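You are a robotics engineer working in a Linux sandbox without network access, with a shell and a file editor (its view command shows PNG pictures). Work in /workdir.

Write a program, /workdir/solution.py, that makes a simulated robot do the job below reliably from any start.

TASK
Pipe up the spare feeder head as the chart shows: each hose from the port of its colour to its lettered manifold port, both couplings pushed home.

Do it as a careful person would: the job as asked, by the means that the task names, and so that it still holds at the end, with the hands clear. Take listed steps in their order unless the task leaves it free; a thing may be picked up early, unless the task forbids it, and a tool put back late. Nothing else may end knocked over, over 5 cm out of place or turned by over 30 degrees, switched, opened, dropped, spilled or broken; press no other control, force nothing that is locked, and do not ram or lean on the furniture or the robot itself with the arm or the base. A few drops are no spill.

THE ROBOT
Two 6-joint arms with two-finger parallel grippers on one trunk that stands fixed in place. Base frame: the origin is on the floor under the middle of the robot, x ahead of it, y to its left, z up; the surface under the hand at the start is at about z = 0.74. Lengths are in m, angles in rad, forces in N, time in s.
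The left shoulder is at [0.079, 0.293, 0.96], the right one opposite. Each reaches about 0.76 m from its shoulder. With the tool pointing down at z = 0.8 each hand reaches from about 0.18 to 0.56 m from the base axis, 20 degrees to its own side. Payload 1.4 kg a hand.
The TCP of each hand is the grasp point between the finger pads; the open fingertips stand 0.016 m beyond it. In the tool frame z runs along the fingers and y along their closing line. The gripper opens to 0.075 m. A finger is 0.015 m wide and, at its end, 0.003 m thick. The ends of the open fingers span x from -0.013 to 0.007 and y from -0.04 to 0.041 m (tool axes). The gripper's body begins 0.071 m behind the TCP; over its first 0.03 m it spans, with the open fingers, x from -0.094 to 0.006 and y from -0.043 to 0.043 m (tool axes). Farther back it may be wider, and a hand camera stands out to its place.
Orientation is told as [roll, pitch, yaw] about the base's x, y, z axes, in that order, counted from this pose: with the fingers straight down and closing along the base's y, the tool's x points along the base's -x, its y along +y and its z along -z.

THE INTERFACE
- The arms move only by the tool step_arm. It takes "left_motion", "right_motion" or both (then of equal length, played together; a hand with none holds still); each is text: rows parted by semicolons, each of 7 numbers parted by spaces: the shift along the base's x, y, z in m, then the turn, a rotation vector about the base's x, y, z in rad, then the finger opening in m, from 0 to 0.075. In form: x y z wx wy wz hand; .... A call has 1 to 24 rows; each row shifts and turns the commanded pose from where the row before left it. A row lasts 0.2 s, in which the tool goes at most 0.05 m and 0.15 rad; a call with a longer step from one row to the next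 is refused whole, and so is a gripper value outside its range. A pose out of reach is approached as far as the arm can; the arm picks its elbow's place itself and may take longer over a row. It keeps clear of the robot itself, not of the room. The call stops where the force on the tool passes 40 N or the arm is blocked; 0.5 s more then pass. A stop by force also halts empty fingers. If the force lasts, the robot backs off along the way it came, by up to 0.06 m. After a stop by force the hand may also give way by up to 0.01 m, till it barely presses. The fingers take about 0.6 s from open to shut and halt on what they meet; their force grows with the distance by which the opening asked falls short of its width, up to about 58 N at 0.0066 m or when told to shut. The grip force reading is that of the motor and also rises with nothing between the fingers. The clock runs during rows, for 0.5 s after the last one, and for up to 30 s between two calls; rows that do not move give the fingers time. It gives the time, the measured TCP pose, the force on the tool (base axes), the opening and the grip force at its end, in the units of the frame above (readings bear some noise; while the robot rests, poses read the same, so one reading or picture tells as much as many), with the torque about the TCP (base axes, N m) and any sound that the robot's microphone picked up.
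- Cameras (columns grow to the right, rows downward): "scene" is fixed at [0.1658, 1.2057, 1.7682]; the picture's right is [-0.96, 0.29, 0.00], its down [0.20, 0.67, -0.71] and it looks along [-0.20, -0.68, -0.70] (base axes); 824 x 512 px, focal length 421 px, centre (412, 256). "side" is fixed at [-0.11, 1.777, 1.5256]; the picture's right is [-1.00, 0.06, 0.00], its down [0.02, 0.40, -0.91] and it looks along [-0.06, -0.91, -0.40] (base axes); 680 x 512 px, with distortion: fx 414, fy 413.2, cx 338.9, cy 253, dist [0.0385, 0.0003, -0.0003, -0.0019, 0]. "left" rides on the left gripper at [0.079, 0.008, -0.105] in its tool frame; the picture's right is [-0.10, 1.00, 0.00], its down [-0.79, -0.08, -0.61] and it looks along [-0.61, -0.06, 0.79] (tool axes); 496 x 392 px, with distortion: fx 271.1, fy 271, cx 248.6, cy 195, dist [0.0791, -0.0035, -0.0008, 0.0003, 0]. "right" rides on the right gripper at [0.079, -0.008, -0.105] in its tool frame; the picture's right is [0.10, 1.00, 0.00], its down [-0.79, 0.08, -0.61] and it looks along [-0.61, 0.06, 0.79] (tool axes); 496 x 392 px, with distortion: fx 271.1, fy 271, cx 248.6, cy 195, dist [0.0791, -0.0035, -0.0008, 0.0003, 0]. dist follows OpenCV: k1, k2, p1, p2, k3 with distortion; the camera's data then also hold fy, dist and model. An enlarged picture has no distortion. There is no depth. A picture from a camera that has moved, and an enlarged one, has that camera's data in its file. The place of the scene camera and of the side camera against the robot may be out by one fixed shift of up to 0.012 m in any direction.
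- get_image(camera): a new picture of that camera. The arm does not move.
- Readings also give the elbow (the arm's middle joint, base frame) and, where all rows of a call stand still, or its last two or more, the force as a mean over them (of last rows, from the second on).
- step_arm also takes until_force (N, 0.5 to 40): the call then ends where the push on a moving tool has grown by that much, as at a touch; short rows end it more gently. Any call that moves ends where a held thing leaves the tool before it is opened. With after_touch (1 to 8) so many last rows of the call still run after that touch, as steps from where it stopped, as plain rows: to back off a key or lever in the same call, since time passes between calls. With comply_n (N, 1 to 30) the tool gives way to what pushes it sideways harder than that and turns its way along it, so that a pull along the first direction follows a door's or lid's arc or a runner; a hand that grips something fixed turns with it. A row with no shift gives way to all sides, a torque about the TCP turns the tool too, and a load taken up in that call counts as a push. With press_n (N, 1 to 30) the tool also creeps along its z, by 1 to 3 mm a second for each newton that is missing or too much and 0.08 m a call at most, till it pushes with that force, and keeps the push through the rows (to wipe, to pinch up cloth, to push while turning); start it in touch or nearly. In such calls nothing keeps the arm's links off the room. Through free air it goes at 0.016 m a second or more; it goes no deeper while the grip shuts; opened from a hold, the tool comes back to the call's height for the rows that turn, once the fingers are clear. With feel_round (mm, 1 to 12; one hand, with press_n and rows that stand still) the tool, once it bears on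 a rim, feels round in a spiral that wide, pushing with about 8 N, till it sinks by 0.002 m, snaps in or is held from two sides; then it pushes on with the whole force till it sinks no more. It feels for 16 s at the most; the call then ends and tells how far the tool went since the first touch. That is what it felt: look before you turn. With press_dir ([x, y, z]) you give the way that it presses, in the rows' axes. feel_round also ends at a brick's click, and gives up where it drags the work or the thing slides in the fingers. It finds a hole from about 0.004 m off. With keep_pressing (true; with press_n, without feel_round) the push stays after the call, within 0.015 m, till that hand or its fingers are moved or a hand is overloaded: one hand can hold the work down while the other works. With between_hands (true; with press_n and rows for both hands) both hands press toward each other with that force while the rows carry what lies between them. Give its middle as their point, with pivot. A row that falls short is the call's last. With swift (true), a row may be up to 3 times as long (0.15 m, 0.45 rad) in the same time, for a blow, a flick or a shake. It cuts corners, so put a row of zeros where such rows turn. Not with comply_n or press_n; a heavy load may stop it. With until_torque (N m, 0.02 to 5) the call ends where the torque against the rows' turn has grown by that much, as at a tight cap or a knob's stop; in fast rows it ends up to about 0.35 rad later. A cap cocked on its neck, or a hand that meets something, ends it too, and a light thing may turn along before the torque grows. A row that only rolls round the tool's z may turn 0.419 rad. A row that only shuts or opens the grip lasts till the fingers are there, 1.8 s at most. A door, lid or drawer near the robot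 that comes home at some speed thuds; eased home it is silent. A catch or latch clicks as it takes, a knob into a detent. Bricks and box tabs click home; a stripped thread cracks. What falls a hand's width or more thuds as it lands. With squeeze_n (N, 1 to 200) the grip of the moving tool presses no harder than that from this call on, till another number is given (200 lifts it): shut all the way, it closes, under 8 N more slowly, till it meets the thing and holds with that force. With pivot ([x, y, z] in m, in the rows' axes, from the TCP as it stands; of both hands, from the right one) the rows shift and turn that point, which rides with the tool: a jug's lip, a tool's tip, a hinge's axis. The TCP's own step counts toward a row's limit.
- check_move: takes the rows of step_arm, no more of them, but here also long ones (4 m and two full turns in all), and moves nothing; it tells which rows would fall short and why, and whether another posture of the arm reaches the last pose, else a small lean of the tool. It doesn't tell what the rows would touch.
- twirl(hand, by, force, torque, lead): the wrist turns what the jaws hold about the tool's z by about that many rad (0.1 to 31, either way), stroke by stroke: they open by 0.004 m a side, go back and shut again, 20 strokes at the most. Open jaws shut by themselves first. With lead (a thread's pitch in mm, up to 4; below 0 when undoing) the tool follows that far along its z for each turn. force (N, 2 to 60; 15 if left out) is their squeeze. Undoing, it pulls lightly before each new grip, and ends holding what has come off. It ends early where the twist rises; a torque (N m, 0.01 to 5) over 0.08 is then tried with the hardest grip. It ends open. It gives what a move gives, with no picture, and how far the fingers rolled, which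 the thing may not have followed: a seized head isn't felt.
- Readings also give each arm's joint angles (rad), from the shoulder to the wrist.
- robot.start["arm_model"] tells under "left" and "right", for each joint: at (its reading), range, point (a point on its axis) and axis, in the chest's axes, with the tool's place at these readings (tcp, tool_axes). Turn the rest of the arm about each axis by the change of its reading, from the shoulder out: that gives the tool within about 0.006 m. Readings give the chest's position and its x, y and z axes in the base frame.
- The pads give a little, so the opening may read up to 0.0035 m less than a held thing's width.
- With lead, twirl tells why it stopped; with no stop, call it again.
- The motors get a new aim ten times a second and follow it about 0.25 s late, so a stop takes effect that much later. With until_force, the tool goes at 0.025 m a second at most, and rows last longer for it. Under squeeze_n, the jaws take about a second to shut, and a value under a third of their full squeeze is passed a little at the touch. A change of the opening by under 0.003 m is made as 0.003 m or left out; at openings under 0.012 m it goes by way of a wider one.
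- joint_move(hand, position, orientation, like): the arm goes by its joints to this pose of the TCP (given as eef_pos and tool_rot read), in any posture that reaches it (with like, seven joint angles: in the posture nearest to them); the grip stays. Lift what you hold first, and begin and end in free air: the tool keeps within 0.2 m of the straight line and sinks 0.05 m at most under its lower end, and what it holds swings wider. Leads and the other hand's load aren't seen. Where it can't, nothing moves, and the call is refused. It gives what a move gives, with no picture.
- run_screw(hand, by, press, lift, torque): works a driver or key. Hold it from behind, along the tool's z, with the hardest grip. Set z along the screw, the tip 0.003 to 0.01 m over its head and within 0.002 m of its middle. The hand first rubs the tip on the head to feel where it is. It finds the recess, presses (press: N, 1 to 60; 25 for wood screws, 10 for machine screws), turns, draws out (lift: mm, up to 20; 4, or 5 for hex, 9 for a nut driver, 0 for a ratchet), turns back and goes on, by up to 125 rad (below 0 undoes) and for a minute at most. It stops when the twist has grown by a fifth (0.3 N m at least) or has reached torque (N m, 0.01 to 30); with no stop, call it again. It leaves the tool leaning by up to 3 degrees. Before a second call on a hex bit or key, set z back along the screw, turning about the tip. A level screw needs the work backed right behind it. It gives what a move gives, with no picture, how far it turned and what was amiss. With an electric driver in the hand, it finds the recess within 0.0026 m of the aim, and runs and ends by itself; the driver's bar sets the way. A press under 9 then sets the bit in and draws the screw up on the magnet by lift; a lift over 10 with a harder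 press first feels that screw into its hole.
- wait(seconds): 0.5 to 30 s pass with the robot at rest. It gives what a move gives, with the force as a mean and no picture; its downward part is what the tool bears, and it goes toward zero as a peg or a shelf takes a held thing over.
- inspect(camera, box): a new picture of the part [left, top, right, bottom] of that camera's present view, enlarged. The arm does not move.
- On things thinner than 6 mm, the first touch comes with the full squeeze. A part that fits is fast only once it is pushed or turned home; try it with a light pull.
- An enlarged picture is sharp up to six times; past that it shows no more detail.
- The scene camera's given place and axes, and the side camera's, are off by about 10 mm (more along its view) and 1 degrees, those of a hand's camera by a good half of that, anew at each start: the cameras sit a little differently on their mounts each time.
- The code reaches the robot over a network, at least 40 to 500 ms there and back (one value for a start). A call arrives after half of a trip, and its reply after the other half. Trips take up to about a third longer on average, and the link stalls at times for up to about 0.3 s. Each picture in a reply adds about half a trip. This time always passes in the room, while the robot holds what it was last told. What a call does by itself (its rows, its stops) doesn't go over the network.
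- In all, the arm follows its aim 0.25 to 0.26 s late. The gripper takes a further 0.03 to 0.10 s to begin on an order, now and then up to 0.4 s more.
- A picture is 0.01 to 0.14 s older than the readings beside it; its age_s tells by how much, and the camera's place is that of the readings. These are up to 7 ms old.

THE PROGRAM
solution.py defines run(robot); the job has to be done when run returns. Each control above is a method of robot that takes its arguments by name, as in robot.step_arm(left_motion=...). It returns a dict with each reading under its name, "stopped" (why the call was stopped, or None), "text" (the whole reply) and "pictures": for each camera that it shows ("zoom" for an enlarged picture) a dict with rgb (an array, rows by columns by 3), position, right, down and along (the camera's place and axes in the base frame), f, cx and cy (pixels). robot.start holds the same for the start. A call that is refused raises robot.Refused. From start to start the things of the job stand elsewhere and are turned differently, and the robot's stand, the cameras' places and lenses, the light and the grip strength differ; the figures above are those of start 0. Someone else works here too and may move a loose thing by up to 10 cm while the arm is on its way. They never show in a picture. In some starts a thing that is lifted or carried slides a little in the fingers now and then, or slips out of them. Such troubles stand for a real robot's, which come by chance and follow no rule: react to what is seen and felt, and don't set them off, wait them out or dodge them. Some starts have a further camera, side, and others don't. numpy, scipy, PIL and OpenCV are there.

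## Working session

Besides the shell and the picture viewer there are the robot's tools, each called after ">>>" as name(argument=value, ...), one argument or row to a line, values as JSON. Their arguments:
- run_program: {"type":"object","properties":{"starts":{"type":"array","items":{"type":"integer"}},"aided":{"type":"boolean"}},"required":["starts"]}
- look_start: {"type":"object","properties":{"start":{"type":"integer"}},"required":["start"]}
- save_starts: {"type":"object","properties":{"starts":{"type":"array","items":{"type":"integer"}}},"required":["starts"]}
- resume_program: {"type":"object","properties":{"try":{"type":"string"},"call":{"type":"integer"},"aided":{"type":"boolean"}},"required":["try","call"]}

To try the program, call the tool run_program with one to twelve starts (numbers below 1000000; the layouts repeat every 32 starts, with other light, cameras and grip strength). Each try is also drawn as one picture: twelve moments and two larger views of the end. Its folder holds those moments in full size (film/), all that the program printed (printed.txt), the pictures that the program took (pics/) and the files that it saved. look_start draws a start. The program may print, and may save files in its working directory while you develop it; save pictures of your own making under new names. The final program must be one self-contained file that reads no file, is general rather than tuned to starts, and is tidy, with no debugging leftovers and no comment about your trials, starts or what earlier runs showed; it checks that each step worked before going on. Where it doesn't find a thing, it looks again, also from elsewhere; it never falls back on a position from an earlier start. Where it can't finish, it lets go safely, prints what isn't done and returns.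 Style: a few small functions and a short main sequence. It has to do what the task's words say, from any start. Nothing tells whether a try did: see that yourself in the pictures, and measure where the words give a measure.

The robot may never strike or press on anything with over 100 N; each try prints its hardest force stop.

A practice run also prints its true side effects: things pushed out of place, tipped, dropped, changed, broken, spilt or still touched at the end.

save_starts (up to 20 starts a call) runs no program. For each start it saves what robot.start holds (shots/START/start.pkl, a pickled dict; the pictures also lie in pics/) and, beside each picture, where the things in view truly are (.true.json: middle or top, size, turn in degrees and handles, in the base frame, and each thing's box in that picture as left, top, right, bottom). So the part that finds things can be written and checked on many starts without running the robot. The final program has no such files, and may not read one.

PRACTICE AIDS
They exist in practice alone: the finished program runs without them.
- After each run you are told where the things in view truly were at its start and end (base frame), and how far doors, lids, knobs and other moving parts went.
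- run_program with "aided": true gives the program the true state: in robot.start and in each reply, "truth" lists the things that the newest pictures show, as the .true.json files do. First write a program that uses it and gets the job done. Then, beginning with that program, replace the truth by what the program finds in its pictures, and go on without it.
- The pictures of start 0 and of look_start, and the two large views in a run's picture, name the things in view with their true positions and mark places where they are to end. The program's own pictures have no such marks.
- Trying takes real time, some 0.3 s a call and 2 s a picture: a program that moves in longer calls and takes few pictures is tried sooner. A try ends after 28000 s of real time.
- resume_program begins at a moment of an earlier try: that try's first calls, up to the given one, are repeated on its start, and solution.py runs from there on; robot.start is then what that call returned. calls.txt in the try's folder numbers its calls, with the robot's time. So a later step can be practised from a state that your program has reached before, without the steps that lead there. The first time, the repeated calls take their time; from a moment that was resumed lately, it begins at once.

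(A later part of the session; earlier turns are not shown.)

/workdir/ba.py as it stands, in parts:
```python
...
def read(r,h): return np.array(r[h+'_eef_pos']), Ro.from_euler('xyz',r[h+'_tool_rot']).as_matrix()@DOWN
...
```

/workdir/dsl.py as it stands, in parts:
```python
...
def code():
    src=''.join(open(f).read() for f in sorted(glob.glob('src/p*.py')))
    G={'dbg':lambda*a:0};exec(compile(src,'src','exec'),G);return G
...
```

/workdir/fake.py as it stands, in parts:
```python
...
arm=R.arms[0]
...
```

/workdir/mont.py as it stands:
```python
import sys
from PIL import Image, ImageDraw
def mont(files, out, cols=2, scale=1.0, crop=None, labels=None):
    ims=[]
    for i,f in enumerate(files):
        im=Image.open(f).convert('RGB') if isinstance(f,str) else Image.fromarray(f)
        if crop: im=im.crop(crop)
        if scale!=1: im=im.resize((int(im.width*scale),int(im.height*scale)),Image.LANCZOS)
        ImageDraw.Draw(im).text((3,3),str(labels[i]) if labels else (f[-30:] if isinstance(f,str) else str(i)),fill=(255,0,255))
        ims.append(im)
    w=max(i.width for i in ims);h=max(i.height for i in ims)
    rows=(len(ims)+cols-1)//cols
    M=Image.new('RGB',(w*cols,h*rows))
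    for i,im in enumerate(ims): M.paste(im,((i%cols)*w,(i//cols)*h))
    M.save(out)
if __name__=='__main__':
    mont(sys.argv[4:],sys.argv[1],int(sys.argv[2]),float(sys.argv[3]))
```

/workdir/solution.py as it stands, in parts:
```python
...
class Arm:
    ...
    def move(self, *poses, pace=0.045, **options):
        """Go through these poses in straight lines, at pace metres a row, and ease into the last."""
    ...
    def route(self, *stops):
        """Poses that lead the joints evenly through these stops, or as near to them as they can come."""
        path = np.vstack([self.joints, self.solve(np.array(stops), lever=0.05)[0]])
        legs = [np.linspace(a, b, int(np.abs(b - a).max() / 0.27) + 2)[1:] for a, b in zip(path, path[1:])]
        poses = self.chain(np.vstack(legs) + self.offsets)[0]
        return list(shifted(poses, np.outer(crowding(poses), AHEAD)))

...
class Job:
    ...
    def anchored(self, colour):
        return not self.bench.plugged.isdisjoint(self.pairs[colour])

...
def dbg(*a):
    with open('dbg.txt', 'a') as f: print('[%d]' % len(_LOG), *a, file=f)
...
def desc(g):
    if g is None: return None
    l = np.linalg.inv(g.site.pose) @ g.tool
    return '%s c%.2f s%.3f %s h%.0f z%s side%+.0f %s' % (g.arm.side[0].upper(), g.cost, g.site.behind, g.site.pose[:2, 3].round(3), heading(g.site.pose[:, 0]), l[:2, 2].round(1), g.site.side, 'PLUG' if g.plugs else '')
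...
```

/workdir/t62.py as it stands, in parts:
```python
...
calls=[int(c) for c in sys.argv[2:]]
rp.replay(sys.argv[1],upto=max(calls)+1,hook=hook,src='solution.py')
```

```bash
cd /workdir && cat src/p5_grasp.py src/dev.py
```

```text
# ---------------------------------------------------------------- where and how to take hold

# A place to take hold of: its pose, with x toward the coupling's tip; how far behind the shoulder it is; the side to
# which the hose curls behind it (1 is left); and the coupling's pose in its frame.
Site = namedtuple("Site", "pose behind side coupling")
# A way to take hold: the tool's pose, the shift from which it comes down, and whether the hold is fit for plugging.
Grasp = namedtuple("Grasp", "cost arm site tool aside plugs")
GRIP_BEHIND, PLUG_TILT, NEAR_END, LEG = 0.0245, 30, 0.08, 0.2


def curl(end, bulk):
    """The side to which a hose curls behind this end; bulk holds the points where its colour shows."""
    yaws = np.unwrap(np.radians(heading(end.hose[4:] - end.hose[:-4])))
    if abs(yaws[-1] - yaws[0]) > 1.5:
        return np.sign(yaws[0] - yaws[-1])
    x, y, _ = seen_from(end.coupling, bulk).T
    return 1 if y[(abs(x + 0.12) < 0.15) & (abs(y) < 0.2)].sum() > 0 else -1


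def grip_site(coupling, side):
    """The site on a coupling's body, far enough back for the fingers to stay clear of the port."""
    ahead = frame(AHEAD * (GRIP_BEHIND + 0.004))
    return Site(coupling @ np.linalg.inv(ahead), GRIP_BEHIND, side, ahead)


def hose_site(pose, behind, side, bearing=0):
    """A site on the hose. Once lifted, the coupling hangs and is laid down in line with this bearing (degrees)."""
    ahead = frame([min(behind, LEG), 0, HALF_WIDTH - HOSE_RADIUS])
    return Site(pose, behind, side, frame(axes=about(UP, bearing)) @ ahead)


def sites_of(end, side):
    """Sites on an end's coupling and along its hose."""
    sites = [grip_site(end.coupling, side)]
    for i in range(3, min(len(end.hose) - 2, 40), 3):
        pose = frame(end.hose[i], about(UP, heading(end.hose[i - 2] - end.hose[i + 2])))
        behind = BODY + FERRULE + 0.006 * i
        sites.append(hose_site(pose, behind, side, heading(seen_from(pose, end.coupling[:3, 3])) * (behind > LEG)))
    return sites


def raised_sites(bench, shots, colour, point):
    """Sites on level parts of a hose that is held off the bench near this point, where it shows in all these pictures."""
    layers = [cv2.GaussianBlur(share(colour, shot.rgb / bench_colour(shot)), (0, 0), 1.5) for shot in shots]

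    def shows(points):
        return np.min([shot.sample(points, layer) for shot, layer in zip(shots, layers)], axis=0)

    span = np.arange(-0.17, 0.17, 0.002)
    space = combinations(point[0] + span, point[1] + span, BENCH + np.arange(0.022, 0.17, 0.002)).reshape(len(span), -1, 3)
    seeds = space[shows(space) > 0.5]
    seeds = seeds[(off_head(bench, seeds) > 0.006) & (bench.at(bench.tall, seeds) < 0.5)]
    yaws, slopes = combinations(np.arange(0, 180, 10), [-20, 0, 20]).T
    lines = np.linspace(-0.018, 0.018, 7)[:, None, None] * (about(UP, yaws) @ about(LEFT, slopes) @ AHEAD)
    scored = [(shows(seed + lines).mean(axis=0), seed) for seed in seeds[::len(seeds) // 1500 + 1]]
    sites = []
    for scores, seed in sorted(scored, key=lambda entry: -entry[0].max()):
        if scores.max() > 0.5 and not repeats(seed, [site.pose[:3, 3] for site in sites], 0.025):
            sites += [hose_site(frame(seed, about(UP, yaws[scores.argmax()] + way)), 0.1, 1) for way in (0, 180)]
            dbg('raised', len(seeds), seed, yaws[scores.argmax()], slopes[scores.argmax()], scores.max().round(2))
    return sites


def radius_and_opening(site):
    return (HALF_WIDTH, 0.034) if site.behind < BODY else (HOSE_RADIUS, 0.024)


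def tool_on(radius, yaw=0, tilt=PLUG_TILT, lean=0):
    """The tool's pose in a site's frame, with the lowest corner of the shut fingertips on the bench."""
    depth = (radius - (radius + 0.003) * abs(np.sin(np.radians(lean)))) / np.cos(np.radians(lean))
    return (frame(axes=about(AHEAD, lean)) @ frame(-np.multiply.outer(depth, UP), hand_axes(yaw, tilt))
            @ frame([-0.0065, 0, -0.015]))


HOLD = frame(-AHEAD * GRIP_BEHIND) @ tool_on(HALF_WIDTH)


def hold_of(grasp):
    """The tool's pose in the coupling's frame."""
    return np.linalg.inv(grasp.site.pose @ grasp.site.coupling) @ grasp.tool


def hand_points(width):
    """Points on the fingers, the gripper's body and the camera, in tool axes."""
    tips, roots = np.split(finger_corners(width), 2, axis=1)
    return np.vstack([np.linspace(tips, roots, 8).reshape(-1, 3),
                      combinations(np.linspace(-0.094, 0.006, 5), np.linspace(-0.06, 0.06, 6), [-0.06, -0.1]),
                      CAMERA + combinations(*[[-0.025, 0, 0.025]] * 3)])


def off_head(bench, points):
    """How far these points are from the head and the couplings in it."""
    local = seen_from(bench.head, points)
    return np.min([np.maximum(low - local, local - high).max(axis=-1) for low, high in bench.boxes], axis=0)


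def clearance(bench, tools, width):
    """How far the hand stays from the head and from tall things, at each of these poses."""
    points = place(tools, hand_points(width))
    floor = np.where(bench.at(bench.tall, points) > 0.5, 0.085, np.where(hand_points(width)[:, 2] < -0.05, 0.012, -1))
    return np.minimum(off_head(bench, points), points[..., 2] - BENCH - floor).min(axis=-1)


def clutter_beside(bench, site):
    """How much lies where the fingers come down, right and left of a site; a hose across it counts about 0.5 on each side."""
    radius, width = radius_and_opening(site)
    beside = combinations(np.arange(-0.008, 5 * radius, 0.003), np.linspace(radius + 0.005, width / 2 + 0.004, 4), [0])
    return [bench.at(bench.clutter, place(site.pose, beside * [1, side, 1])).sum() / 20 for side in (-1, 1)]


def best_grasp(bench, arms, sites, sides, failed, eager):
    """The grasp that leaves the least to do; best of all is one with which the left arm can plug an end of these sides.

    If eager, nudging something aside is preferred to laying the hose elsewhere first.
    """
    grasps = []
    for site in sites:
        radius, width = radius_and_opening(site)
        backward, skew, tilt, lean = combinations([0, 1], [0] if site.behind < BODY else [-20, 0, 20],
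                                                  [0, 15, PLUG_TILT, 38], [-24, -12, 0, 12, 24]).T
        tools = site.pose @ tool_on(radius, 180 * backward + skew, tilt, lean)
        room = clearance(bench, tools, width)
        # Coming down on a coupling from its freer side nudges a hose that lies close by out of the way.
        right, left = clutter_beside(bench, site)
        aside = 0.025 * np.sign(right - left) * site.pose[:3, 1]
        nudges = ((site.behind < BODY and abs(right - left) > 0.3)
                  & (clearance(bench, shifted(tools, UP * 0.035 + aside), width) > 0.004))
        clutter = np.minimum(right + left - 0.65 * abs(right - left) * nudges * eager, 1.5)
        costs = (clutter * (1.2 if site.behind < BODY else 2.4) + 0.001 * lean ** 2 + 0.01 * abs(skew)
                 + 0.003 * abs(tilt - PLUG_TILT) + 0.5 * backward * (site.behind < LEG)
                 + 0.6 * np.clip(1 - room / 0.012, 0, 1) + 0.8 * repeats(site.pose[:3, 3], failed, 0.025))
        detour = 1 + max(0.3 * (site.side not in sides), min(7 * (site.behind - NEAR_END), 0.7))
        fit_to_plug = (site.behind < BODY and site.side in sides) & (backward == 0) & (tilt == PLUG_TILT) & (abs(lean) < 20)
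        for arm in arms:
            plugs = fit_to_plug & (arm.side == "left")
            totals = costs + detour * ~plugs + 0.1 * (arm.side == "right")
            grasps += [Grasp(totals[i], arm, site, tools[i], aside * nudges[i], plugs[i])
                       for i in np.flatnonzero((room > 0.002) & arm.reaches(shifted(tools, UP * -0.008)))]
    return min(grasps, key=lambda grasp: grasp.cost, default=None)


# ---------------------------------------------------------------- where and how to lay a hose down

def along_hose(site, near, far):
    """A value between the one for a hold near the coupling and the one for a hold on the bend."""
    part = np.clip((site.behind - 0.06) / 0.16, 0, 1)
    return (1 - part) * np.array(near) + part * np.array(far)


def aloft(arm, point, height, axes):
    """A pose at this height over a point, with these axes or the nearest that the arm can take there."""
    yaw, rise = combinations(np.arange(-180, 180, 15), np.arange(-15, 91, 15)).T
    poses = frame([*point[:2], BENCH + height], about(UP, yaw) @ axes @ about(-LEFT, rise))
    return poses[(abs(yaw) + abs(rise) + 1000 * ~arm.reaches(poses)).argmin()]


def descent(grasp, coupling, spread=0.5, back=0.0):
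    """Poses that bring the held end down to this pose so that the hanging end lands well aside, and this much farther back."""
    site, tool = grasp.site, coupling @ hold_of(grasp)
    # Ahead of the last pose and aside of it, height, and how far the fingers are raised and turned outward.
    near = [(0.085 - back, 0.15 + 0.1 * spread, 0.44, 48, 13 * spread),
            (0.05 - back - 0.06 * spread, 0.09 + 0.12 * spread, 0.28, 38, 18 * spread),
            (-0.005 - back / 2 - 0.02 * spread, 0.025 + 0.08 * spread, 0.15, 15, 13 * spread),
            (-0.012 - 0.025 * spread, 0.016 * spread, 0.065, 0, 0)]
    far = [(0.2, 0.02, 0.3, 0, 0), (0.1, 0.01, 0.17, 0, 0), (0.06, 0.005, 0.11, 0, 0), (0.02, 0, 0.05, 0, 0)]
    return [aloft(grasp.arm, tool[:3, 3] + coupling[:3, :3] @ [x, site.side * y, 0], height,
                  about(UP, site.side * yaw) @ tool[:3, :3] @ about(-LEFT, rise))
            for x, y, height, rise, yaw in along_hose(site, near, far)]


def taken_round(bench, couplings, margin):
    """How far the place of each of these couplings is taken, with this margin all round."""
    patch = combinations(np.linspace(-0.035 - margin, 0.015 + margin, 9), np.linspace(-margin, margin, 9), [0])
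    points = place(couplings, patch)
    return (bench.at(bench.taken(), points) + (off_head(bench, points) < 0.005) + (points[..., 0] < 0.26)).mean(axis=-1)


def repeats(points, tried, within):
    """How many of the tried points lie near each of these."""
    return sum(np.linalg.norm(points - point, axis=-1) < within for point in tried)


def landing(bench, port, side, tried):
    """Where the other end of a hose should land as one end goes to this port: a cost, the spread, and the pose."""
    spreads = np.array([0.5, 0.75, 1.0])
    offsets = np.c_[-0.06 - 0.04 * spreads, side * (0.125 + 0.075 * spreads), np.full(3, HALF_WIDTH - PORT_HEIGHT)]
    spots = port @ frame(offsets, about(UP, side * 45))
    costs = taken_round(bench, spots, 0.04) + 0.1 * abs(spreads - 0.8) + 0.08 * repeats(spots[:, :3, 3], tried, 0.01)
    return costs.min(), spreads[costs.argmin()], spots[costs.argmin()]


def spot_costs(bench, grasp, plugger, spots, wanted, tried):
    """How ill suited these spots are for the held end, if the plugging arm is then to take an end at the wanted poses."""
    tools = spots @ hold_of(grasp)
    awkward = sum(~plugger.reaches(wanted @ frame(AHEAD * 0.01, about(UP, yaw)) @ HOLD) for yaw in (-25, 0, 25))
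    return (4 * taken_round(bench, wanted, 0.035) + taken_round(bench, spots, 0.02) + 0.4 * awkward
            + 0.5 * (clearance(bench, wanted @ HOLD, 0.034) < 0.015)
            + 3 * (clearance(bench, tools, 0.034) < 0.01) + 3 * ~grasp.arm.reaches(tools)
            + 0.4 * repeats(spots[:, :3, 3], tried, 0.045))


def spots_on_bench(head, xs, ys, yaws):
    """Poses of a lying coupling, given in the head's frame."""
    x, y, z, yaw = combinations(xs, ys, [HALF_WIDTH - PORT_HEIGHT], yaws).T
    return head @ frame(np.c_[x, y, z], about(UP, yaw))


def spot_for_hose(bench, grasp, plugger, sides, tried):
    """Where to lay the held end of a loose hose, and where the end to be plugged first will then lie."""
    site = grasp.site
    spots = spots_on_bench(bench.head, np.arange(-0.14, 0.08, 0.03), np.arange(-0.44, 0.3, 0.03), np.arange(-75, 76, 15))
    aside, yaw = site.side * along_hose(site, [0.15, 35], [0.04, 0])
    other = spots @ frame([-0.01, aside, 0], about(UP, yaw))
    wanted = spots if site.side in sides else other
    covered = place(spots, combinations(np.linspace(-0.2, 0.03, 16), np.linspace(-0.15, 1.15, 10) * aside, [0]))
    astray = ((off_head(bench, covered) < 0.005) | (bench.at(bench.tall, covered) > 0.5) | (covered[..., 0] < 0.22)
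              | (seen_from(bench.head, covered)[..., 1] > 0.36))
    touchdown = place(spots, along_hose(site, [[-0.02, 0.2, 0]], [[0, 0.04, 0]]) * [1, site.side, 1])[:, 0]
    tight = np.clip(np.maximum(0.07 - off_head(bench, touchdown), 0.31 - touchdown[:, 0]) / 0.04, 0, 1)
    costs = (spot_costs(bench, grasp, plugger, spots, wanted, tried) + 6 * astray.mean(axis=1) + 1.5 * tight
             + bench.at(bench.clutter, covered).mean(axis=1) + 2 * (other[:, 0, 3] < 0.3) + 0.002 * abs(heading(wanted[..., 0])))
    dbg('spot', seen_from(bench.head, spots[costs.argmin(), :3, 3]).round(2), heading(spots[costs.argmin(), :, 0]).round(), costs.min().round(2))
    return spots[costs.argmin()], wanted[costs.argmin()]


def spot_for_end(bench, grasp, plugger, first, second, tried):
    """Where to lay the held end of a hose that is plugged into the first port; not past a plugged port beyond the second."""
    port, side = bench.head @ frame(LEFT * PORT_Y[first]), np.sign(first - second)
    beyond = [side * (PORT_Y[index] - PORT_Y[first]) - 0.035 for index in bench.plugged if side * (second - index) > 0]
    spots = spots_on_bench(port, np.arange(-0.1 if beyond else -0.16, -0.05, 0.02),
                           side * np.arange(0.06, min([0.23, *beyond]), 0.02), np.arange(-75, 76, 15))
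    turned = abs(heading(spots[..., 0]) - 200 * seen_from(port, spots[:, :3, 3])[:, 1])
    costs = spot_costs(bench, grasp, plugger, spots, spots, tried) + 0.005 * turned
    dbg('spot', seen_from(bench.head, spots[costs.argmin(), :3, 3]).round(2), heading(spots[costs.argmin(), :, 0]).round(), costs.min().round(2))
    return spots[costs.argmin()]


# ================= DEV ONLY
import pickle as _pk, time as _tm, traceback as _tb, os as _os
np.set_printoptions(precision=4, suppress=True, linewidth=200)
_LOG = []
_CAP = 1400
_LAST = {}
def dbg(*a):
    with open('dbg.txt', 'a') as f: print('[%d]' % len(_LOG), *a, file=f)
def _unpack(y):
    x = dict(y); x['pictures'] = {c: {**p, 'rgb': cv2.imdecode(np.frombuffer(p['png'], np.uint8), 1)} for c, p in y.get('pictures', {}).items()}
    return x
def _pack(x):
    y = dict(x); y['pictures'] = {c: {**{a: b for a, b in p.items() if a != 'rgb'}, 'png': cv2.imencode('.png', np.ascontiguousarray(p['rgb']))[1].tobytes()} for c, p in x.get('pictures', {}).items()}
    return y
class _Rec:
    def __init__(s, r):
        s._r = r; s.start = r.start; s.Refused = r.Refused; s.old = []
        if r.start.get('time', 1) > 0.01:
            for line in open('/workdir/replay.txt'):
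                name, n = line.split()
                st, L = _pk.load(open('/workdir/runs/%s/log.pkl' % name, 'rb'))
                if abs(next(e[2]['time'] for e in L[int(n) - 1::-1] if 'time' in e[2]) - r.start['time']) < 0.45: break
            s.start = _unpack(st); s.old = L[:int(n)]
            dbg('replay', name, n, r.start.get('time'), s.old[-1][2].get('time'))
        _LAST.update(s.start)
    def __getattr__(s, n):
        def call(**k):
            if len(_LOG) >= _CAP: raise RuntimeError('dev cap')
            if len(_LOG) < len(s.old):
                e = s.old[len(_LOG)]
                if e[0] != n: raise RuntimeError('replay diverged at %d: %s vs %s' % (len(_LOG) + 1, e[0], n))
                if e[1] != k: dbg('replay args differ')
                _LOG.append(e); x = _unpack(e[2])
            else:
                x = getattr(s._r, n)(**k); _LOG.append((n, k, _pack(x)))
            _LAST.update(x); return x
        return call
_run = run
def run(robot):
    r = _Rec(robot); t = _tm.time(); c = _tm.process_time()
    try: _run(r)
    except BaseException: dbg(_tb.format_exc()); print(_tb.format_exc()[-60:])
    finally:
        _pk.dump((_pack(r.start), _LOG), open('log.pkl', 'wb'))
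        dbg('real %.0f cpu %.0f' % (_tm.time() - t, _tm.process_time() - c))
def desc(g):
    if g is None: return None
    l = np.linalg.inv(g.site.pose) @ g.tool
    return '%s c%.2f s%.3f %s h%.0f z%s side%+.0f %s' % (g.arm.side[0].upper(), g.cost, g.site.behind, g.site.pose[:2, 3].round(3), heading(g.site.pose[:, 0]), l[:2, 2].round(1), g.site.side, 'PLUG' if g.plugs else '')
def tru(colour=None):
    T = [t for t in _LAST.get('truth') or [] if 'coupling' in t['name'] and colour and colour in t['name']]
    return ' '.join('(%.3f %.3f %.0f h%.0f t%.0f)' % (*t['centre'][:2], t['centre'][2] * 1000 - 740, (t['yaw'] + 270) % 360 - 180, t['tilt']) for t in T)
def tip_truth(port):
    p = port[:3, 3]
    T = [t for t in _LAST.get('truth') or [] if 'coupling' in t['name'] and t['centre'][2] > 0.77 and abs(t['centre'][1] - p[1]) < 0.022]
    return ' '.join('(%.3f %.3f %.3f h%.0f t%.0f)' % (*t['centre'], (t['yaw'] + 270) % 360 - 180, t['tilt']) for t in T)
```

```bash
cd /workdir && sed -n 1,260p src/p6_job.py
```

```text
# ---------------------------------------------------------------- handling a hose

STIFFNESS = np.array([300, 300, 300, 14, 14, 14])
FLEX = 0.00027
# The forces that enter a coupling into its port, and those that snap it home.
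LIGHT, FIRM = [0, 3, 6, 9, 12], [15, 19, 23, 26, 26]


def give(arm, force, point):
    """The shift and turn of the aim that makes the soft joints press with this force at this point."""
    pose, pivots, axes = arm.chain(arm.joints)
    torques = (np.cross(point - pivots, force) * axes).sum(axis=1)
    return change(pose, arm.chain(arm.joints + torques / STIFFNESS)[0])


def tip_of(arm, hold):
    return place(arm.pose @ np.linalg.inv(hold), AHEAD * STEM)


def push(arm, port, hold, forces):
    """Push the held coupling, at the port or in it, with each force in turn for as long as it yields; then ease off.

    Tells whether it snapped home, and whether it went deeper than the lightest push takes it.
    """
    def go(*aims):
        nonlocal aim
        ran = arm.play([row for old, new in zip((aim, *aims), aims) for row in rows_for(new - old, 0.012)])
        aim = aims[-1] if ran else change(start, arm.read)
        return ran

    inward, start, aim = np.r_[port[:3, 0], 0, 0, 0], arm.read, np.zeros(6)
    first = mouth = depth = seen_from(port, tip_of(arm, hold))[0]
    lead, trim, step = 0.0, np.zeros(6), 0
    arm.heard("snap")
    for _ in range(len(forces) + 10):
        force, last = forces[step], depth
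        lead = max(lead, depth + 0.002 - first)
        trim[2] += 0.00025 * np.clip(arm.force[2], -4, 4)
        steady, peak = (lead * inward + trim + give(arm, part * inward[:3], tip_of(arm, hold)) for part in (min(force, 15), force))
        pressing = go(*([peak, peak + 0.001 * inward, peak + 0.002 * inward, steady] if force > 15 else [steady]))
        depth = seen_from(port, tip_of(arm, hold))[0] - FLEX * min(force, 15) * pressing
        mouth = depth if force <= 3 else mouth
        step += depth - last < 0.0015
        dbg('push', force, 'tip', (seen_from(port, tip_of(arm, hold)) * 1000).round(1), 'depth %.1f' % (depth * 1000), arm.force, pressing, 'SNAP' * ('snap' in arm.sounds))
        if "snap" in arm.sounds or not pressing or step == len(forces) or (force == 12 and depth - mouth < 0.0025):
            break
    go((depth - first) * inward)
    dbg('eased', arm.force, 'in %.1f' % (1000 * (depth - mouth)))
    return arm.heard("snap"), depth - mouth >= 0.0025


def draw_out(arm, port, force):
    """Draw the held coupling straight back from this port, which holds it with about this force."""
    pull = give(arm, -force * port[:3, 0], port[:3, 3])
    arm.play(rows_for(pull, 0.008) + rows_for(np.r_[-0.05 * port[:3, 0], 0, 0, 0], 0.006) + rows_for(-pull, 0.008))
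    dbg('drawn', arm.width, arm.sounds, arm.reply['stopped'])
    arm.heard("pop")


def grip(arm, squeeze):
    """Shut the fingers; the width of what they hold."""
    arm.set_grip(0.0, squeeze_n=squeeze)
    return arm.width


def holds(arm):
    return arm.grip == 0 and arm.width > 0.002


def let_go(arm, wider=0.0):
    """Open the fingers and lift them clear, opening them this much wider on the way."""
    arm.set_grip(max(arm.width + 0.016, 0.024))
    arm.grip += wider
    arm.move(shifted(arm.pose, UP * 0.07), pace=0.025)


def put_down(arm):
    """Lower what is held till it touches something or is on the bench, and let go."""
    if holds(arm):
        arm.play(rows_for(np.r_[UP * min(BENCH + 0.022 - arm.pose[2, 3], 0), 0, 0, 0], 0.01), until_force=6)
    let_go(arm)


def feel_down(arm, tool):
    """Lower the open fingers from just over this pose till they touch; False if something keeps them well above it."""
    # The lower finger of a leaning hand rises as it shuts, and the hand has to follow it down.
    drop = UP * 0.009 * abs(tool[2, 1])
    for _ in range(2):
        arm.play([np.r_[UP * -0.002, 0, 0, 0]] * 11, until_force=5)
        dbg('down', (change(tool, arm.pose) * [1000, 1000, 1000, 57, 57, 57]).round(1), arm.force, bool(arm.reply['stopped']))
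        miss = change(tool, arm.pose)[:3] - drop
        if miss[2] < 0.008:
            break
    # If the bench is higher than was thought, what was seen on it lies nearer the camera.
    ray = tool[:3, 3] - arm.shot.eye
    shift = (0.75 * np.clip(miss[2], -0.004, 0.006) * ray / ray[2] - 0.5 * miss) * [1, 1, 0]
    return miss[2] < 0.012 and arm.play([np.r_[row, 0, 0, 0] for row in (UP * 0.005, shift, UP * -0.0035, UP * -0.002 - drop)])


def pick(grasp):
    """Go down to the bench and take hold; False if the fingers find nothing or something else."""
    arm, tool, aside = grasp.arm, grasp.tool, grasp.aside
    squeeze, least, most = (200, 0.0143, 0.0185) if grasp.site.behind < BODY else (40, 0.002, 0.0063)
    dbg('aside', aside, np.round(clutter_beside(_LAST['job'].bench, grasp.site), 1))
    if (arm.travel(shifted(tool, UP * 0.1 + aside), shifted(tool, UP * 0.042 + aside))
            and arm.move(shifted(tool, UP * 0.02), shifted(tool, UP * 0.011), pace=0.012)
            and feel_down(arm, tool) and least < grip(arm, squeeze) < most):
        return True
    dbg('bad width', arm.width, arm.reply['stopped'])
    let_go(arm)
    return False


def carry_hose(grasp, stops, goal):
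    """Lift a loose hose till all of it hangs free, and bring it down through these stops to this pose of the tool."""
    arm, start = grasp.arm, grasp.arm.pose
    height = max(0.56 - 0.8 * grasp.site.behind, 0.37)
    ascent = [aloft(arm, start[:3, 3], level, start[:3, :3]) for level in np.linspace(start[2, 3] - BENCH, height, 5)[1:]]
    over = aloft(arm, stops[0][:3, 3], height, stops[0][:3, :3])
    return (arm.move(shifted(start, UP * 0.04), *arm.route(*ascent, over), pace=0.03)
            and arm.move(*arm.route(*stops), goal, pace=0.025))


def carry_end(grasp, goal):
    """Draw the loose end of a plugged hose from under what lies on its tip, and carry it over the others to this pose.

    False if it is caught on the way.
    """
    arm = grasp.arm
    drawn = shifted(arm.pose, UP * 0.02 - 0.03 * (arm.pose @ np.linalg.inv(hold_of(grasp)))[:3, 0])
    over = [shifted(pose, UP * (BENCH + 0.13 - pose[2, 3])) for pose in (drawn, goal)]
    ran = arm.move(*arm.route(drawn, *over), goal, pace=0.03, until_force=10)
    dbg('carried', ran, arm.force, arm.sounds)
    return ran


def hold_in_picture(shot):
    """The tool's pose in the held coupling's frame; None if the coupling doesn't sit fit for plugging."""
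    guesses = [shot.tool @ np.linalg.inv(frame(HOLD[:3, 3] + UP * rise, about(LEFT, pitch) @ HOLD[:3, :3]))
               @ frame(axes=about(AHEAD, roll))
               for rise, pitch in ((-0.002, 0), (0.003, 0), (-0.005, -12)) for roll in (0, -9, 9, -18, 18)]
    couplings, fits = zip(*(fit_edges(shot, guess, HELD_EDGES, [3, 0.7, 2, 3, 4, 1]) for guess in guesses))
    options = np.linalg.inv(couplings) @ shot.tool
    best = np.argmax(fits - 0.2 * abs(change(HOLD, options)[:, 4]))
    hold = frame(axes=turn(-AHEAD * change(HOLD, options[best])[3])) @ options[best]
    x, _, z, _, pitch, _ = change(HOLD, hold)
    dbg('sight', 'fit %.2f' % fits[best], 'hold', (change(HOLD, options[best]) * [1000, 1000, 1000, 57, 57, 57]).round(1))
    return hold if fits[best] > 0.5 and -0.01 < x < 0.0115 and z < 0.007 and -0.3 < pitch < 0.16 else None


def before(port, gap, hold=HOLD):
    """The tool's pose when the held coupling's shoulder is this far from the port."""
    return port @ frame(-AHEAD * gap) @ hold


def take_plugged(arm, port, gap=0.004):
    """Take hold of the coupling whose shoulder is this far from this port; False if there is none."""
    if holds(arm):
        arm.set_grip(0.032)
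    arm.move(before(port, gap), pace=0.008)
    dbg('regrip', tip_truth(port), arm.reply['stopped'])
    return grip(arm, 200) > 0.012


def hover(arm, port):
    """Bring the open fingers just over the coupling in this port."""
    arm.grip = 0.032
    arm.travel(shifted(before(port, 0.004), UP * 0.07), shifted(before(port, 0.004), UP * 0.02))


def line_up(arm, port, hold, offset):
    """Bring the tip of the held coupling to the port's mouth. Gives the port and the hold as they were seen, or None."""
    # The picture is taken after a step forward, so that the joints' play lies as it will at the port.
    if not arm.move(before(port, 0.066, hold), before(port, 0.046, hold), pace=0.008) or arm.width < 0.012:
        return None
    shot = arm.zoom(place(port, -AHEAD * 0.05), 66)
    hold = hold_in_picture(shot)
    if hold is None:
        return None
    seen, fit = fit_edges(shot, port, PORT_EDGES, [1.5, 2, 2, 0, 0, 0])
    dbg('ring', '%.2f' % fit, (change(port, seen)[:3] * 1000).round(1))
    port = seen if fit > 0.6 else port
    aim = port @ frame(offset - AHEAD * 0.004)
    arm.move(before(aim, STEM + 0.006, hold), pace=0.008)
    for _ in range(4):
        arm.move(before(aim, STEM, hold), pace=0.003)
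        dbg('at', (seen_from(port, tip_of(arm, hold)) * 1000).round(1), tip_truth(port))
        if (abs(seen_from(aim, tip_of(arm, hold))) < [0.0025, 0.0015, 0.0015]).all():
            break
    return port, hold


def insert(arm, port):
    """Enter the held coupling into the port in front of it and push it home."""
    hold = HOLD
    for offset in np.array([[0, 0, 1], [0, 1, 2.5], [0, -1.5, 0.5], [0, 2, 0], [0, 0, 4]]) / 1000:
        sighted = line_up(arm, port, hold, offset)
        if sighted is None:
            return False
        seen, hold = sighted
        # Fingers that are far forward on the coupling would meet the port before it is home.
        home, entered = push(arm, seen, hold, LIGHT if change(HOLD, hold)[0] > 0.007 else LIGHT + FIRM)
        if entered and not home:
            gap, hold = STEM + 0.002 - seen_from(seen, tip_of(arm, hold))[0], HOLD
            home = take_plugged(arm, seen, gap) and push(arm, seen, hold, FIRM)[0]
        if home:
            return True
        draw_out(arm, port, 5 * entered)
    return False


def press_home(arm, port):
    """Push the coupling in this port, with a new hold each time, till it goes no deeper; False if there is none."""
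    hover(arm, port)
    for _ in range(3):
        if not take_plugged(arm, port):
            return False
        if not any(push(arm, port, HOLD, [23])):
            break
    return True


# ---------------------------------------------------------------- the job

class Job:
    """The hoses are piped from the middle outward, so that each loose end comes to lie clear of the plugged hoses."""
    # Places to look at, in the head's frame.
    SURVEY = [(0.14, -0.37), (-0.06, -0.37), (-0.11, -0.16), (-0.11, 0.08), (0.16, 0), (0.14, 0.34), (-0.04, 0.36)]

    def __init__(self, arms):
        self.arms, self.plugger = arms, arms[0]
        self.pairs, self.expected, self.failed, self.tried = {}, {}, [], []

    def prepare(self):
        """Calibrate on the head, look over the bench, and read the chart and the ports' colours."""
        calibration = Calibration(self.arms)
        for arm in self.arms:
            calibration.sight_fingertips(self.use(arm))
            if arm is self.plugger:
                calibration.find_head(arm)
            calibration.sight_ports(arm)
        self.head, self.bench = calibration.head, Bench(calibration.head)
        self.ports = self.head @ frame(np.outer(PORT_Y, LEFT))
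        self.places = place(self.head, [(x, y, -PORT_HEIGHT) for x, y in self.SURVEY])
        for point in self.places:
            self.overlook(point)
        lettered, coloured = read_chart(self.use(self.plugger), self.head), calibration.coloured_ports()
        middles = {colour: PORT_Y[[lettered[colour], coloured[colour]]].mean() for colour in lettered}
        centre = min(middles.values(), key=abs)
        order = sorted(middles, key=lambda colour: (middles[colour] < centre, abs(middles[colour] - centre)))
        self.pairs = {colour: sorted((lettered[colour], coloured[colour])) for colour in order}

    def use(self, arm):
        """Get the other arm out of this one's way."""
        self.arms[arm is self.arms[0]].park()
        return arm

    def overlook(self, point, swing=0, tilt=0):
```

```bash
cd /workdir && sed -n 260,500p src/p6_job.py
```

```text
    def overlook(self, point, swing=0, tilt=0):
        """Look at this point, from this far round to the side, with the hand at this tilt or the least that can be had."""
        far = seen_from(self.head, point)[1] < -0.27 and np.linalg.norm((point - self.plugger.points[0])[:2]) > 0.57
        arm = self.use(self.arms[int(far)])
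        yaw = 0.6 * heading(point - arm.points[0]) + swing
        poses = np.array([view_of(point, distance, yaw, tilt + more) for more in range(0, 33, 8) for distance in (0.36, 0.32, 0.28)])
        arm.grip = min(arm.grip, 0.024)
        arm.travel(poses[arm.reaches(poses).argmax()])
        self.bench.see(arm.look())
        return arm.shot

    def anchored(self, colour):
        return not self.bench.plugged.isdisjoint(self.pairs[colour])

    def choose(self, colour, arms, sites, sides):
        """The best grasp at these sites. Rather than reach in among the plugged hoses, it is better to start over."""
        grasp = best_grasp(self.bench, arms, sites, sides, self.failed, self.anchored(colour) or bool(self.tried))
        if grasp and self.anchored(colour) and grasp.cost > 1.5 + 0.15 * len(self.tried):
            dbg('too costly', desc(grasp))
            return None
        return grasp

    def grasp_in_view(self, colour, sides, clarity):
        bulk = self.bench.POINTS[self.bench.strands(colour) > 0.5]
        sites = [site for end in self.bench.ends(colour, clarity) for site in sites_of(end, curl(end, bulk))]
        if self.anchored(colour):
            return self.choose(colour, self.arms, [site for site in sites if site.behind < NEAR_END], sides)
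        grasp = self.choose(colour, self.arms, sites, sides)
        if grasp and grasp.cost < 2.3:
            return grasp
        sites += [site for end in self.bench.stretches(colour) for site in sites_of(end, curl(end, bulk))
                  if site.behind > NEAR_END]
        return self.choose(colour, self.arms, sites, sides)

    def find(self, colour, sides):
        """The best grasp on what is loose of this hose: looks where it should be, then elsewhere and less strictly."""
        point = self.expected.pop(colour) if colour in self.expected else self.bench.where(colour)
        others = sorted(self.places, key=lambda other: np.linalg.norm(other - point))
        for looks, point in enumerate([point, *others[:2 if self.anchored(colour) else None]]):
            self.overlook(point)
            grasp = self.grasp_in_view(colour, sides, max(4.5 - 0.15 * looks, 4.2))
            dbg('find', colour, sides, self.bench.shot.arm.side, point, desc(grasp), tru(colour))
            if grasp:
                return grasp
        return None

    def find_raised(self, colour, sides):
        """The best grasp on a loose hose that leans on the head or lies across the plugged hoses."""
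        x, y, _ = self.bench.where(colour)
        point = np.array([min(x, self.head[0, 3] + 0.03), y, BENCH + 0.06])
        shots = [self.overlook(point, swing, tilt) for swing, tilt in ((-40, 16), (0, 32), (40, 16), (0, 0))]
        self.bench.forget(colour)
        grasp = self.choose(colour, self.arms, raised_sites(self.bench, shots, colour, point), sides)
        self.bench.see(shots[-1])
        dbg('find raised', colour, point, desc(grasp))
        return grasp

    def aim(self, colour, grasp, sides):
        """Look at a site on the bench from just over it, and choose the grasp anew from there."""
        arm, site = grasp.arm, grasp.site
        arm.travel(frame(site.pose[:3, 3], grasp.tool[:3, :3]) @ frame([0, 0, -0.12]))
        self.bench.see(arm.look())
        if site.behind < BODY:
            poses = [grip_site(pose, site.side).pose for pose in self.bench.coupling_near(colour, site.pose @ site.coupling)]
        else:
            poses = self.bench.hose_near(colour, site.pose)
        return self.choose(colour, [arm], [site._replace(pose=pose) for pose in poses], sides)

    def take(self, colour, grasp, sides):
        """Take hold at the site of this grasp. Gives the grasp as it was made, or None."""
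        arm, point = self.use(grasp.arm), grasp.site.pose[:3, 3]
        arm.grip = radius_and_opening(grasp.site)[1]
        if point[2] < BENCH + 0.015:
            grasp = self.aim(colour, grasp, sides)
        dbg('close', desc(grasp))
        if grasp is None or not pick(grasp):
            self.failed.append(point)
            return None
        dbg('picked', arm.width, tru(colour))
        self.bench.forget(colour)
        self.failed = []
        return grasp

    def plug(self, index):
        if not insert(self.plugger, self.ports[index]):
            return False
        let_go(self.plugger)
        self.bench.plugged.add(index)
        return True

    def release(self, colour, arm, arrived):
        """Let go of a hose, at the place meant for it or wherever it has got to."""
        dbg('set down', arrived, arm.width, str(arm.reply['stopped'])[:100], tru(colour))
        self.expected[colour] = np.r_[arm.pose[:2, 3], BENCH]
        if arrived:
            let_go(arm, wider=0.03)
        else:
            put_down(arm)

    def transfer(self, colour, grasp, sides):
        """Lay the held hose where an end of one of these sides can be taken for plugging, or else put it back."""
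        arm = grasp.arm
        spot, wanted = spot_for_hose(self.bench, grasp, self.plugger, sides, self.tried)
        self.tried.append(spot[:3, 3])
        arrived = holds(arm) and carry_hose(grasp, descent(grasp, spot), shifted(spot @ hold_of(grasp), UP * 0.005))
        if holds(arm) and not arrived:
            arm.travel(shifted(grasp.tool, UP * 0.02))
        self.release(colour, arm, arrived)
        if arrived:
            self.expected[colour] = place(wanted, -AHEAD * 0.04)

    def landings(self, colour):
        """The landings for the ends that are good to begin with; the right end (1) goes to the right port."""
        options = {side: landing(self.bench, self.ports[index], side, self.tried)
                   for side, index in zip((-1, 1), self.pairs[colour])}
        least = min(cost for cost, _, _ in options.values())
        dbg('landings', {side: (round(float(o[0]), 2), float(o[1])) for side, o in options.items()})
        return {side: option for side, option in options.items() if option[0] < least + 0.1 + 0.01 * len(self.tried)}

    def first_end(self, colour):
        """Plug in one end of a loose hose, or lay the hose where that can be done. False if it isn't to be had."""
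        landings = self.landings(colour)
        one, other = (self.find_raised, self.find) if len(self.failed) % 3 == 2 else (self.find, self.find_raised)
        grasp = one(colour, list(landings)) or other(colour, list(landings))
        if grasp is None:
            return False
        grasp = self.take(colour, grasp, list(landings))
        if grasp and grasp.plugs:
            index, (_, spread, spot) = self.pairs[colour][int(grasp.site.side > 0)], landings[grasp.site.side]
            self.tried.append(spot[:3, 3])
            dbg('spread', spread, spot[:2, 3])
            port = self.ports[index]
            if carry_hose(grasp, descent(grasp, port, spread, 0.06), before(port, 0.06)) and self.plug(index):
                self.expected[colour] = spot[:3, 3] + LEFT * grasp.site.side * 0.04
                return True
        if grasp:
            self.transfer(colour, grasp, list(landings))
        return True

    def second_end(self, colour, first, second):
        """Plug in the loose end of a hose, or lay it where that can be done. False if it isn't to be had."""
        grasp = self.find(colour, [-1, 1])
        if grasp is None:
            return False
        self.expected[colour] = grasp.site.pose[:3, 3]
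        grasp = self.take(colour, grasp, [-1, 1])
        if grasp is None:
            return True
        if grasp.plugs and not carry_end(grasp, before(self.ports[second], 0.033)):
            self.release(colour, grasp.arm, False)
        elif not (grasp.plugs and self.plug(second)):
            spot = spot_for_end(self.bench, grasp, self.plugger, first, second, self.tried)
            self.tried.append(spot[:3, 3])
            goal = grasp.arm.nearest(shifted(spot @ hold_of(grasp), UP * 0.005))
            self.release(colour, grasp.arm, holds(grasp.arm) and carry_end(grasp, goal))
        return True

    def start_over(self, colour, first, second):
        """Draw the plugged end out again, and lay the hose down afresh."""
        arm, port = self.use(self.plugger), self.ports[first]
        site = grip_site(port @ frame([-0.06, 0, HALF_WIDTH - PORT_HEIGHT]), np.sign(first - second))
        hover(arm, port)
        if take_plugged(arm, port):
            draw_out(arm, port, 10)
        dbg('unplugged', arm.width, arm.reply.get('heard'), arm.reply['stopped'])
        self.bench.plugged.discard(first)
        self.bench.forget(colour)
        self.transfer(colour, Grasp(0, arm, site, site.pose @ tool_on(HALF_WIDTH), np.zeros(3), False), list(self.landings(colour)))

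    def connect(self, colour):
        """Go on with a hose until both its ends are in, it can't be had, or the attempts are used up."""
        self.failed, self.tried, relaid = [], [], 0
        for _ in range(18):
            first, second = sorted(self.pairs[colour], key=lambda index: index not in self.bench.plugged)
            if second in self.bench.plugged:
                return
            if first not in self.bench.plugged:
                relaid = 0
                if not self.first_end(colour):
                    return
            elif relaid < 4 and self.second_end(colour, first, second):
                relaid += 1
            else:
                self.start_over(colour, first, second)

    def popped(self):
        """Whether a coupling was heard to come out of its port."""
        return any([arm.heard("pop") for arm in self.arms])

    def secure(self):
        """Push every coupling once more, as work on the other hoses may have drawn it out."""
        arm = self.use(self.plugger)
        for _ in range(3):
            for index in sorted(self.bench.plugged):
                if not press_home(arm, self.ports[index]):
                    self.bench.plugged.discard(index)
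                let_go(arm)
                dbg('secured', index, index in self.bench.plugged, tip_truth(self.ports[index]))
            if not self.popped():
                return

    def undone(self):
        """The colours of the hoses that aren't in at both ends, in the order of work."""
        if not self.pairs:
            return [*HUES, "white"]
        return [colour for colour, pair in self.pairs.items() if set(pair) - self.bench.plugged]

    def pipe_up(self):
        """Connect hose after hose; one that doesn't get done is tried again after the others."""
        setbacks = dict.fromkeys(self.pairs, 0)
        for _ in range(14):
            colour = min(self.undone(), key=setbacks.get, default=None)
            if colour is None or setbacks[colour] == 3:
                return
            self.connect(colour)
            setbacks[colour] += colour in self.undone()
            if self.popped() or not self.undone():
                self.secure()


def withdraw(arm):
    """Put down anything that is still held, and move the hand clear."""
    if holds(arm):
        put_down(arm)
    arm.park()


def run(robot):
    job = Job([Arm(robot, "left"), Arm(robot, "right")])
    _LAST['job'] = job
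    try:
        job.prepare()
        job.pipe_up()
    except (Failure, robot.Refused) as trouble:
        print("Stopped:", trouble)
    for arm in job.arms:
        withdraw(arm)
    print("Not done: the hoses " + ", ".join(job.undone()) if job.undone() else "All five hoses are piped up.")
```

```bash
cd /workdir && cat > clean.py <<'EOF'
import re, glob, ast, sys
text = "".join(open(f).read() for f in sorted(glob.glob("src/p*.py")))
def sub(a, b):
    global text
    assert text.count(a) == 1, a
    text = text.replace(a, b)
sub("""        if grasp and self.anchored(colour) and grasp.cost > 1.5 + 0.15 * len(self.tried):
            dbg('too costly', desc(grasp))
            return None
        return grasp
""", """        costly = grasp and self.anchored(colour) and grasp.cost > 1.5 + 0.15 * len(self.tried)
        return None if costly else grasp
""")
sub("""    ran = arm.move(*arm.route(drawn, *over), goal, pace=0.03, until_force=10)
    dbg('carried', ran, arm.force, arm.sounds)
    return ran
""", """    return arm.move(*arm.route(drawn, *over), goal, pace=0.03, until_force=10)
""")
text = "".join(l for l in text.splitlines(True) if not re.match(r"\s*(dbg\(|_LAST\[)", l))
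assert not re.search(r"dbg|_LAST|desc\(|tru\(|tip_truth|truth", text)
ast.parse(text)
open(sys.argv[1] if len(sys.argv) > 1 else "solution.py", "w").write(text)
print(len(text.splitlines()), "lines; longest", max(map(len, text.splitlines())))
EOF
python clean.py final.py && python -m pyflakes final.py 2>&1 | head; cat fake.py | head -80; ls runs | tail -5; ls runs/043_start95
```

```text
1510 lines; longest 133
python3.13: No module named pyflakes
"""runs the handling code on an ideal arm with logged pictures, to catch slips in rarely used paths"""
import sys,types,numpy as np,lg,lite,dsl
G=dsl.code();globals().update({k:v for k,v in G.items() if not k.startswith('__')})
G.update(desc=lambda *a:'',tru=lambda *a:'',tip_truth=lambda *a:'',_LAST={})
if len(sys.argv)>1: G['dbg']=lambda *a:print(*a)
R=lite.Run('028_start7',G);rng=np.random.default_rng(0)
pics=[(i+1,e) for i,e in enumerate(R.L) if e[2].get('pictures') and i>50]
class Fake:
    Refused=KeyError;start=R.st;n=0;rows=0
    def __init__(s): s.state=dict(R.st);s.heard=None
    def step_arm(s,**k):
        s.n+=1;side='left' if 'left_motion' in k else 'right';a=R.arms[side=='right']
        rows=np.array([r.split() for r in k[side+'_motion'].split(';')],float);s.rows+=len(rows)
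        assert len(rows)<=24 and np.linalg.norm(rows[:,:3],axis=1).max()<=0.05 and np.linalg.norm(rows[:,3:6],axis=1).max()<=0.15 and 0<=rows[:,6].min() and rows[:,6].max()<=0.075,rows
        p=a.read.copy()
        for r in rows[:5] if 'until_force' in k else rows: p=frame(p[:3,3]+r[:3],turn(r[3:6])@p[:3,:3])
        j=a.solve(a.correction(a.joints)@p)[0];J=np.zeros(7);J[a.JOINTS]=j
        s.state={**s.state,side+'_eef_pos':p[:3,3],side+'_tool_rot':Rotation.from_matrix(p[:3,:3]@FINGERS_DOWN).as_euler('xyz'),side+'_joint angles':J,side+'_width':rows[-1,6] or (0.016 if k.get('squeeze_n',200)==200 else 0.005),'stopped':None,'heard':'snap' if rng.random()<0.06 else 'pop' if rng.random()<0.002 else None}
        return s.state
    def pic(s,kind,camera):
        a=R.arms[camera=='right'];best=None
        for n,e in pics:
            if e[0]==kind and e[1]['camera']==camera:
                r=next(x[2] for x in R.L[n-1::-1] if 'left_eef_pos' in x[2]);d=np.linalg.norm(np.array(r[camera+'_eef_pos'])-a.read[:3,3])+rng.random()*0.03
                if best is None or d<best[0]: best=(d,e)
        s.n+=1;return {'pictures':{c:{**p,'rgb':lg.img(p)} for c,p in best[1][2]['pictures'].items()}}
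    def get_image(s,camera): return s.pic('get_image',camera)
    def inspect(s,camera,box): return s.pic('inspect',camera)
F=Fake()
for a in R.arms: a.robot=F;a.take(R.st)
job=Job(R.arms);G['_LAST']['job']=job;job.head=R.head;job.bench=Bench(R.head);job.ports=R.ports;job.pairs=R.pairs;job.places=place(R.head,[(x,y,-PORT_HEIGHT) for x,y in Job.SURVEY])
for p in job.places: job.overlook(p)
arm=R.arms[0]
job.first_end('red');print('first',F.n,F.rows)
job.bench.plugged={2};job.second_end('red',2,7);print('second',F.n,F.rows)
job.bench.plugged={2};job.start_over('red',2,7);print('over',F.n,F.rows)
G['hold_in_picture']=lambda s:frame(AHEAD*0.008)@HOLD
arm.travel(before(job.ports[3],0.06));grip(arm,200);print(insert(arm,job.ports[3]),F.n,F.rows)
job.bench.plugged={2,7};job.secure();print('secure',F.n,F.rows)
job.connect=lambda c:job.bench.plugged.update(job.pairs[c]) if rng.random()<0.7 else print('fail',c)
job.pipe_up();print(job.undone(),F.n)
for a in R.arms: withdraw(a)
043_start79
043_start80
043_start81
043_start82
043_start95
calls.txt
dbg.txt
film
film.png
log.pkl
pics
printed.txt
solution.py
```

```bash
cd /workdir && python sm.py 043 2>&1 | cut -c1-400 | head -60; cat mm.py; cat t50.py | head -40
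```

```text
043_start72 
  R@53  l90v P.* P.*
  W@126  r25v l25v P.* l25.*
  Y@214  r162v l54v l25v ? l72v P.* P.*
  B@336  l72v P.* ? ? P~ ? ? l54~ ? ? ?g Uv
  R@425  ?
  B@428  P.* P.*
  G@487  l72v P.* P.*g
  S@569 0123456789  end@634 2105 cpu 75
043_start73 
  R@51  P.* P.*
  W@114  r25v P.* P.*
  Y@190  l72v P.* P.*
  B@265  l54v P.* P.*
  G@337  l25v P.* P.*g
  S@415 0123456789  end@480 1554 cpu 43
043_start74 
  R@51  l90v P.* P.*
  W@123  r25v P/.* P.*
  Y@196  r90v l72v P.* P.*
  B@285  l90v P.* P.*
  G@359  P.* l54v ? P.*g
  S@440 0123456789  end@520 1662 cpu 52
043_start75 
  R@51  P.* P.*
  W@111  l25v ? ? ? l25v P.* P.*
  Y@208  r72v P.* P.*
  B@284  l72v l25v P.* ? P.*
  G@374  l108v P.* P.*g
  S@455 0123456789  end@519 1820 cpu 59
043_start76 
  R@51  l54v P.* P.*
  W@125  r25v P.* P.*
  Y@200  r198v ? l108v P.* P.*
  B@293  l72v P.* P.*
  G@369  P.* P.*g
  S@432 0123456789  end@496 1508 cpu 48
043_start77 
  R@53  P.* P.*
  W@111  r25v l25v P/.* ? ? ?g Uv P/.* P~ P~ ? ? ?g Uv
  R@250  l100x
  W@259  P.* P.*
  Y@318  r108v l90v l90v l25/x l108v P.* P.*
  B@452  l54v P.* P.*
  G@525  l25v P.* ? ? P~ l72v P.*g
  S@628 0123456789  end@693 2240 cpu 84
043_start78 
  R@53  P.* P.*
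  W@112  r54v P/.* P.*
  Y@189  P.* P.*
  B@249  Px l72v P.* P.*
  G@333  P.* P.*g
  S@397 0123456789  end@462 1437 cpu 39
043_start79 
  R@51  l144v P.* ? ? ?g Uv P.* ? ? ?g Uv r90v l144v l90v P.* l54v l54v ? P.*
  W@294  r90v P.* P..*
  Y@378  r126v r72v l72v l25v ? r108v l90v l72v P/.* P.*
  B@555  Pv P.* P/.*
  G@630  l90v P.* P.*g
  S@712 0123456789  end@777 2678 cpu 96
import sys,lg
from mont import mont
def mm(spec,cols=4,scale=0.7,flip=True,out='v/a.png'):
    I=[];Lb=[]
    for run,calls in spec:
        P=dict(lg.pics(run))
        for c in calls:
            im=lg.img(P[c]);I.append(im[::-1,::-1].copy() if flip else im);Lb.append('%s:%d'%(run.split('start')[-1],c))
    mont(I,out,cols,scale,labels=Lb)
if __name__=='__main__':
    spec=[]
    for a in sys.argv[3:]:
        r,c=a.split(':');spec.append((r,[int(x) for x in c.split(',')]))
    mm(spec,int(sys.argv[1]),float(sys.argv[2]))
"""where the free end was found after the first plug, relative to the port (from dbg)"""
import sys,re,glob,numpy as np,lite,dsl
G=dsl.code()
for run in sys.argv[1:]:
    rows=[]
    for d in sorted(glob.glob('runs/%s_start*'%run)):
        L=open(d+'/dbg.txt').read().split('\n')
        for i,l in enumerate(L):
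            m=re.match(r'\[(\d+)\] spread (\S+) \[\s*(\S+)\s+(\S+)\s*\]',l)
            if not m: continue
            s=float(m[2]);spot=np.array([float(m[3]),float(m[4])])
            prev=next(x for x in L[i::-1] if ' close ' in x);side=int(re.search(r'side([+-]1)',prev)[1])
            col=next(x for x in L[i::-1] if ' find ' in x).split()[2]
            port=spot-[-0.06-0.04*s,side*(0.125+0.075*s)]
            got=None;k=0
            for x in L[i+1:]:
                if ' set down' in x or ' unplugged' in x: break
                if ' find ' in x:
                    k+=1
                    mm=re.search(r' [LR] c(\S+) s(\S+) \[\s*(\S+)\s+(\S+)\s*\] h(\S+)',x)
                    if mm:
                        h=float(mm[5]);p=np.array([float(mm[3]),float(mm[4])])+(float(mm[2])-0.014)*np.array([np.cos(np.radians(h)),np.sin(np.radians(h))])
                        got=(p[0]-port[0],(p[1]-port[1])*side,h*side,'PLUG' in x);break
            rows.append((d.split('start')[1],m[1],col,s,side,got,k))
    print(run)
    for col in ('red','white','yellow','blue','green'):
        for side in (-1,1):
            R=[r for r in rows if r[2]==col and r[4]==side]
            if R: print(' ',col,side,' '.join('%s(%.1f:%s)'%(r[0],r[3],'%d,%d,%d'%(r[5][0]*100,r[5][1]*100,r[5][2]) if r[5] else '?') for r in R))
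```

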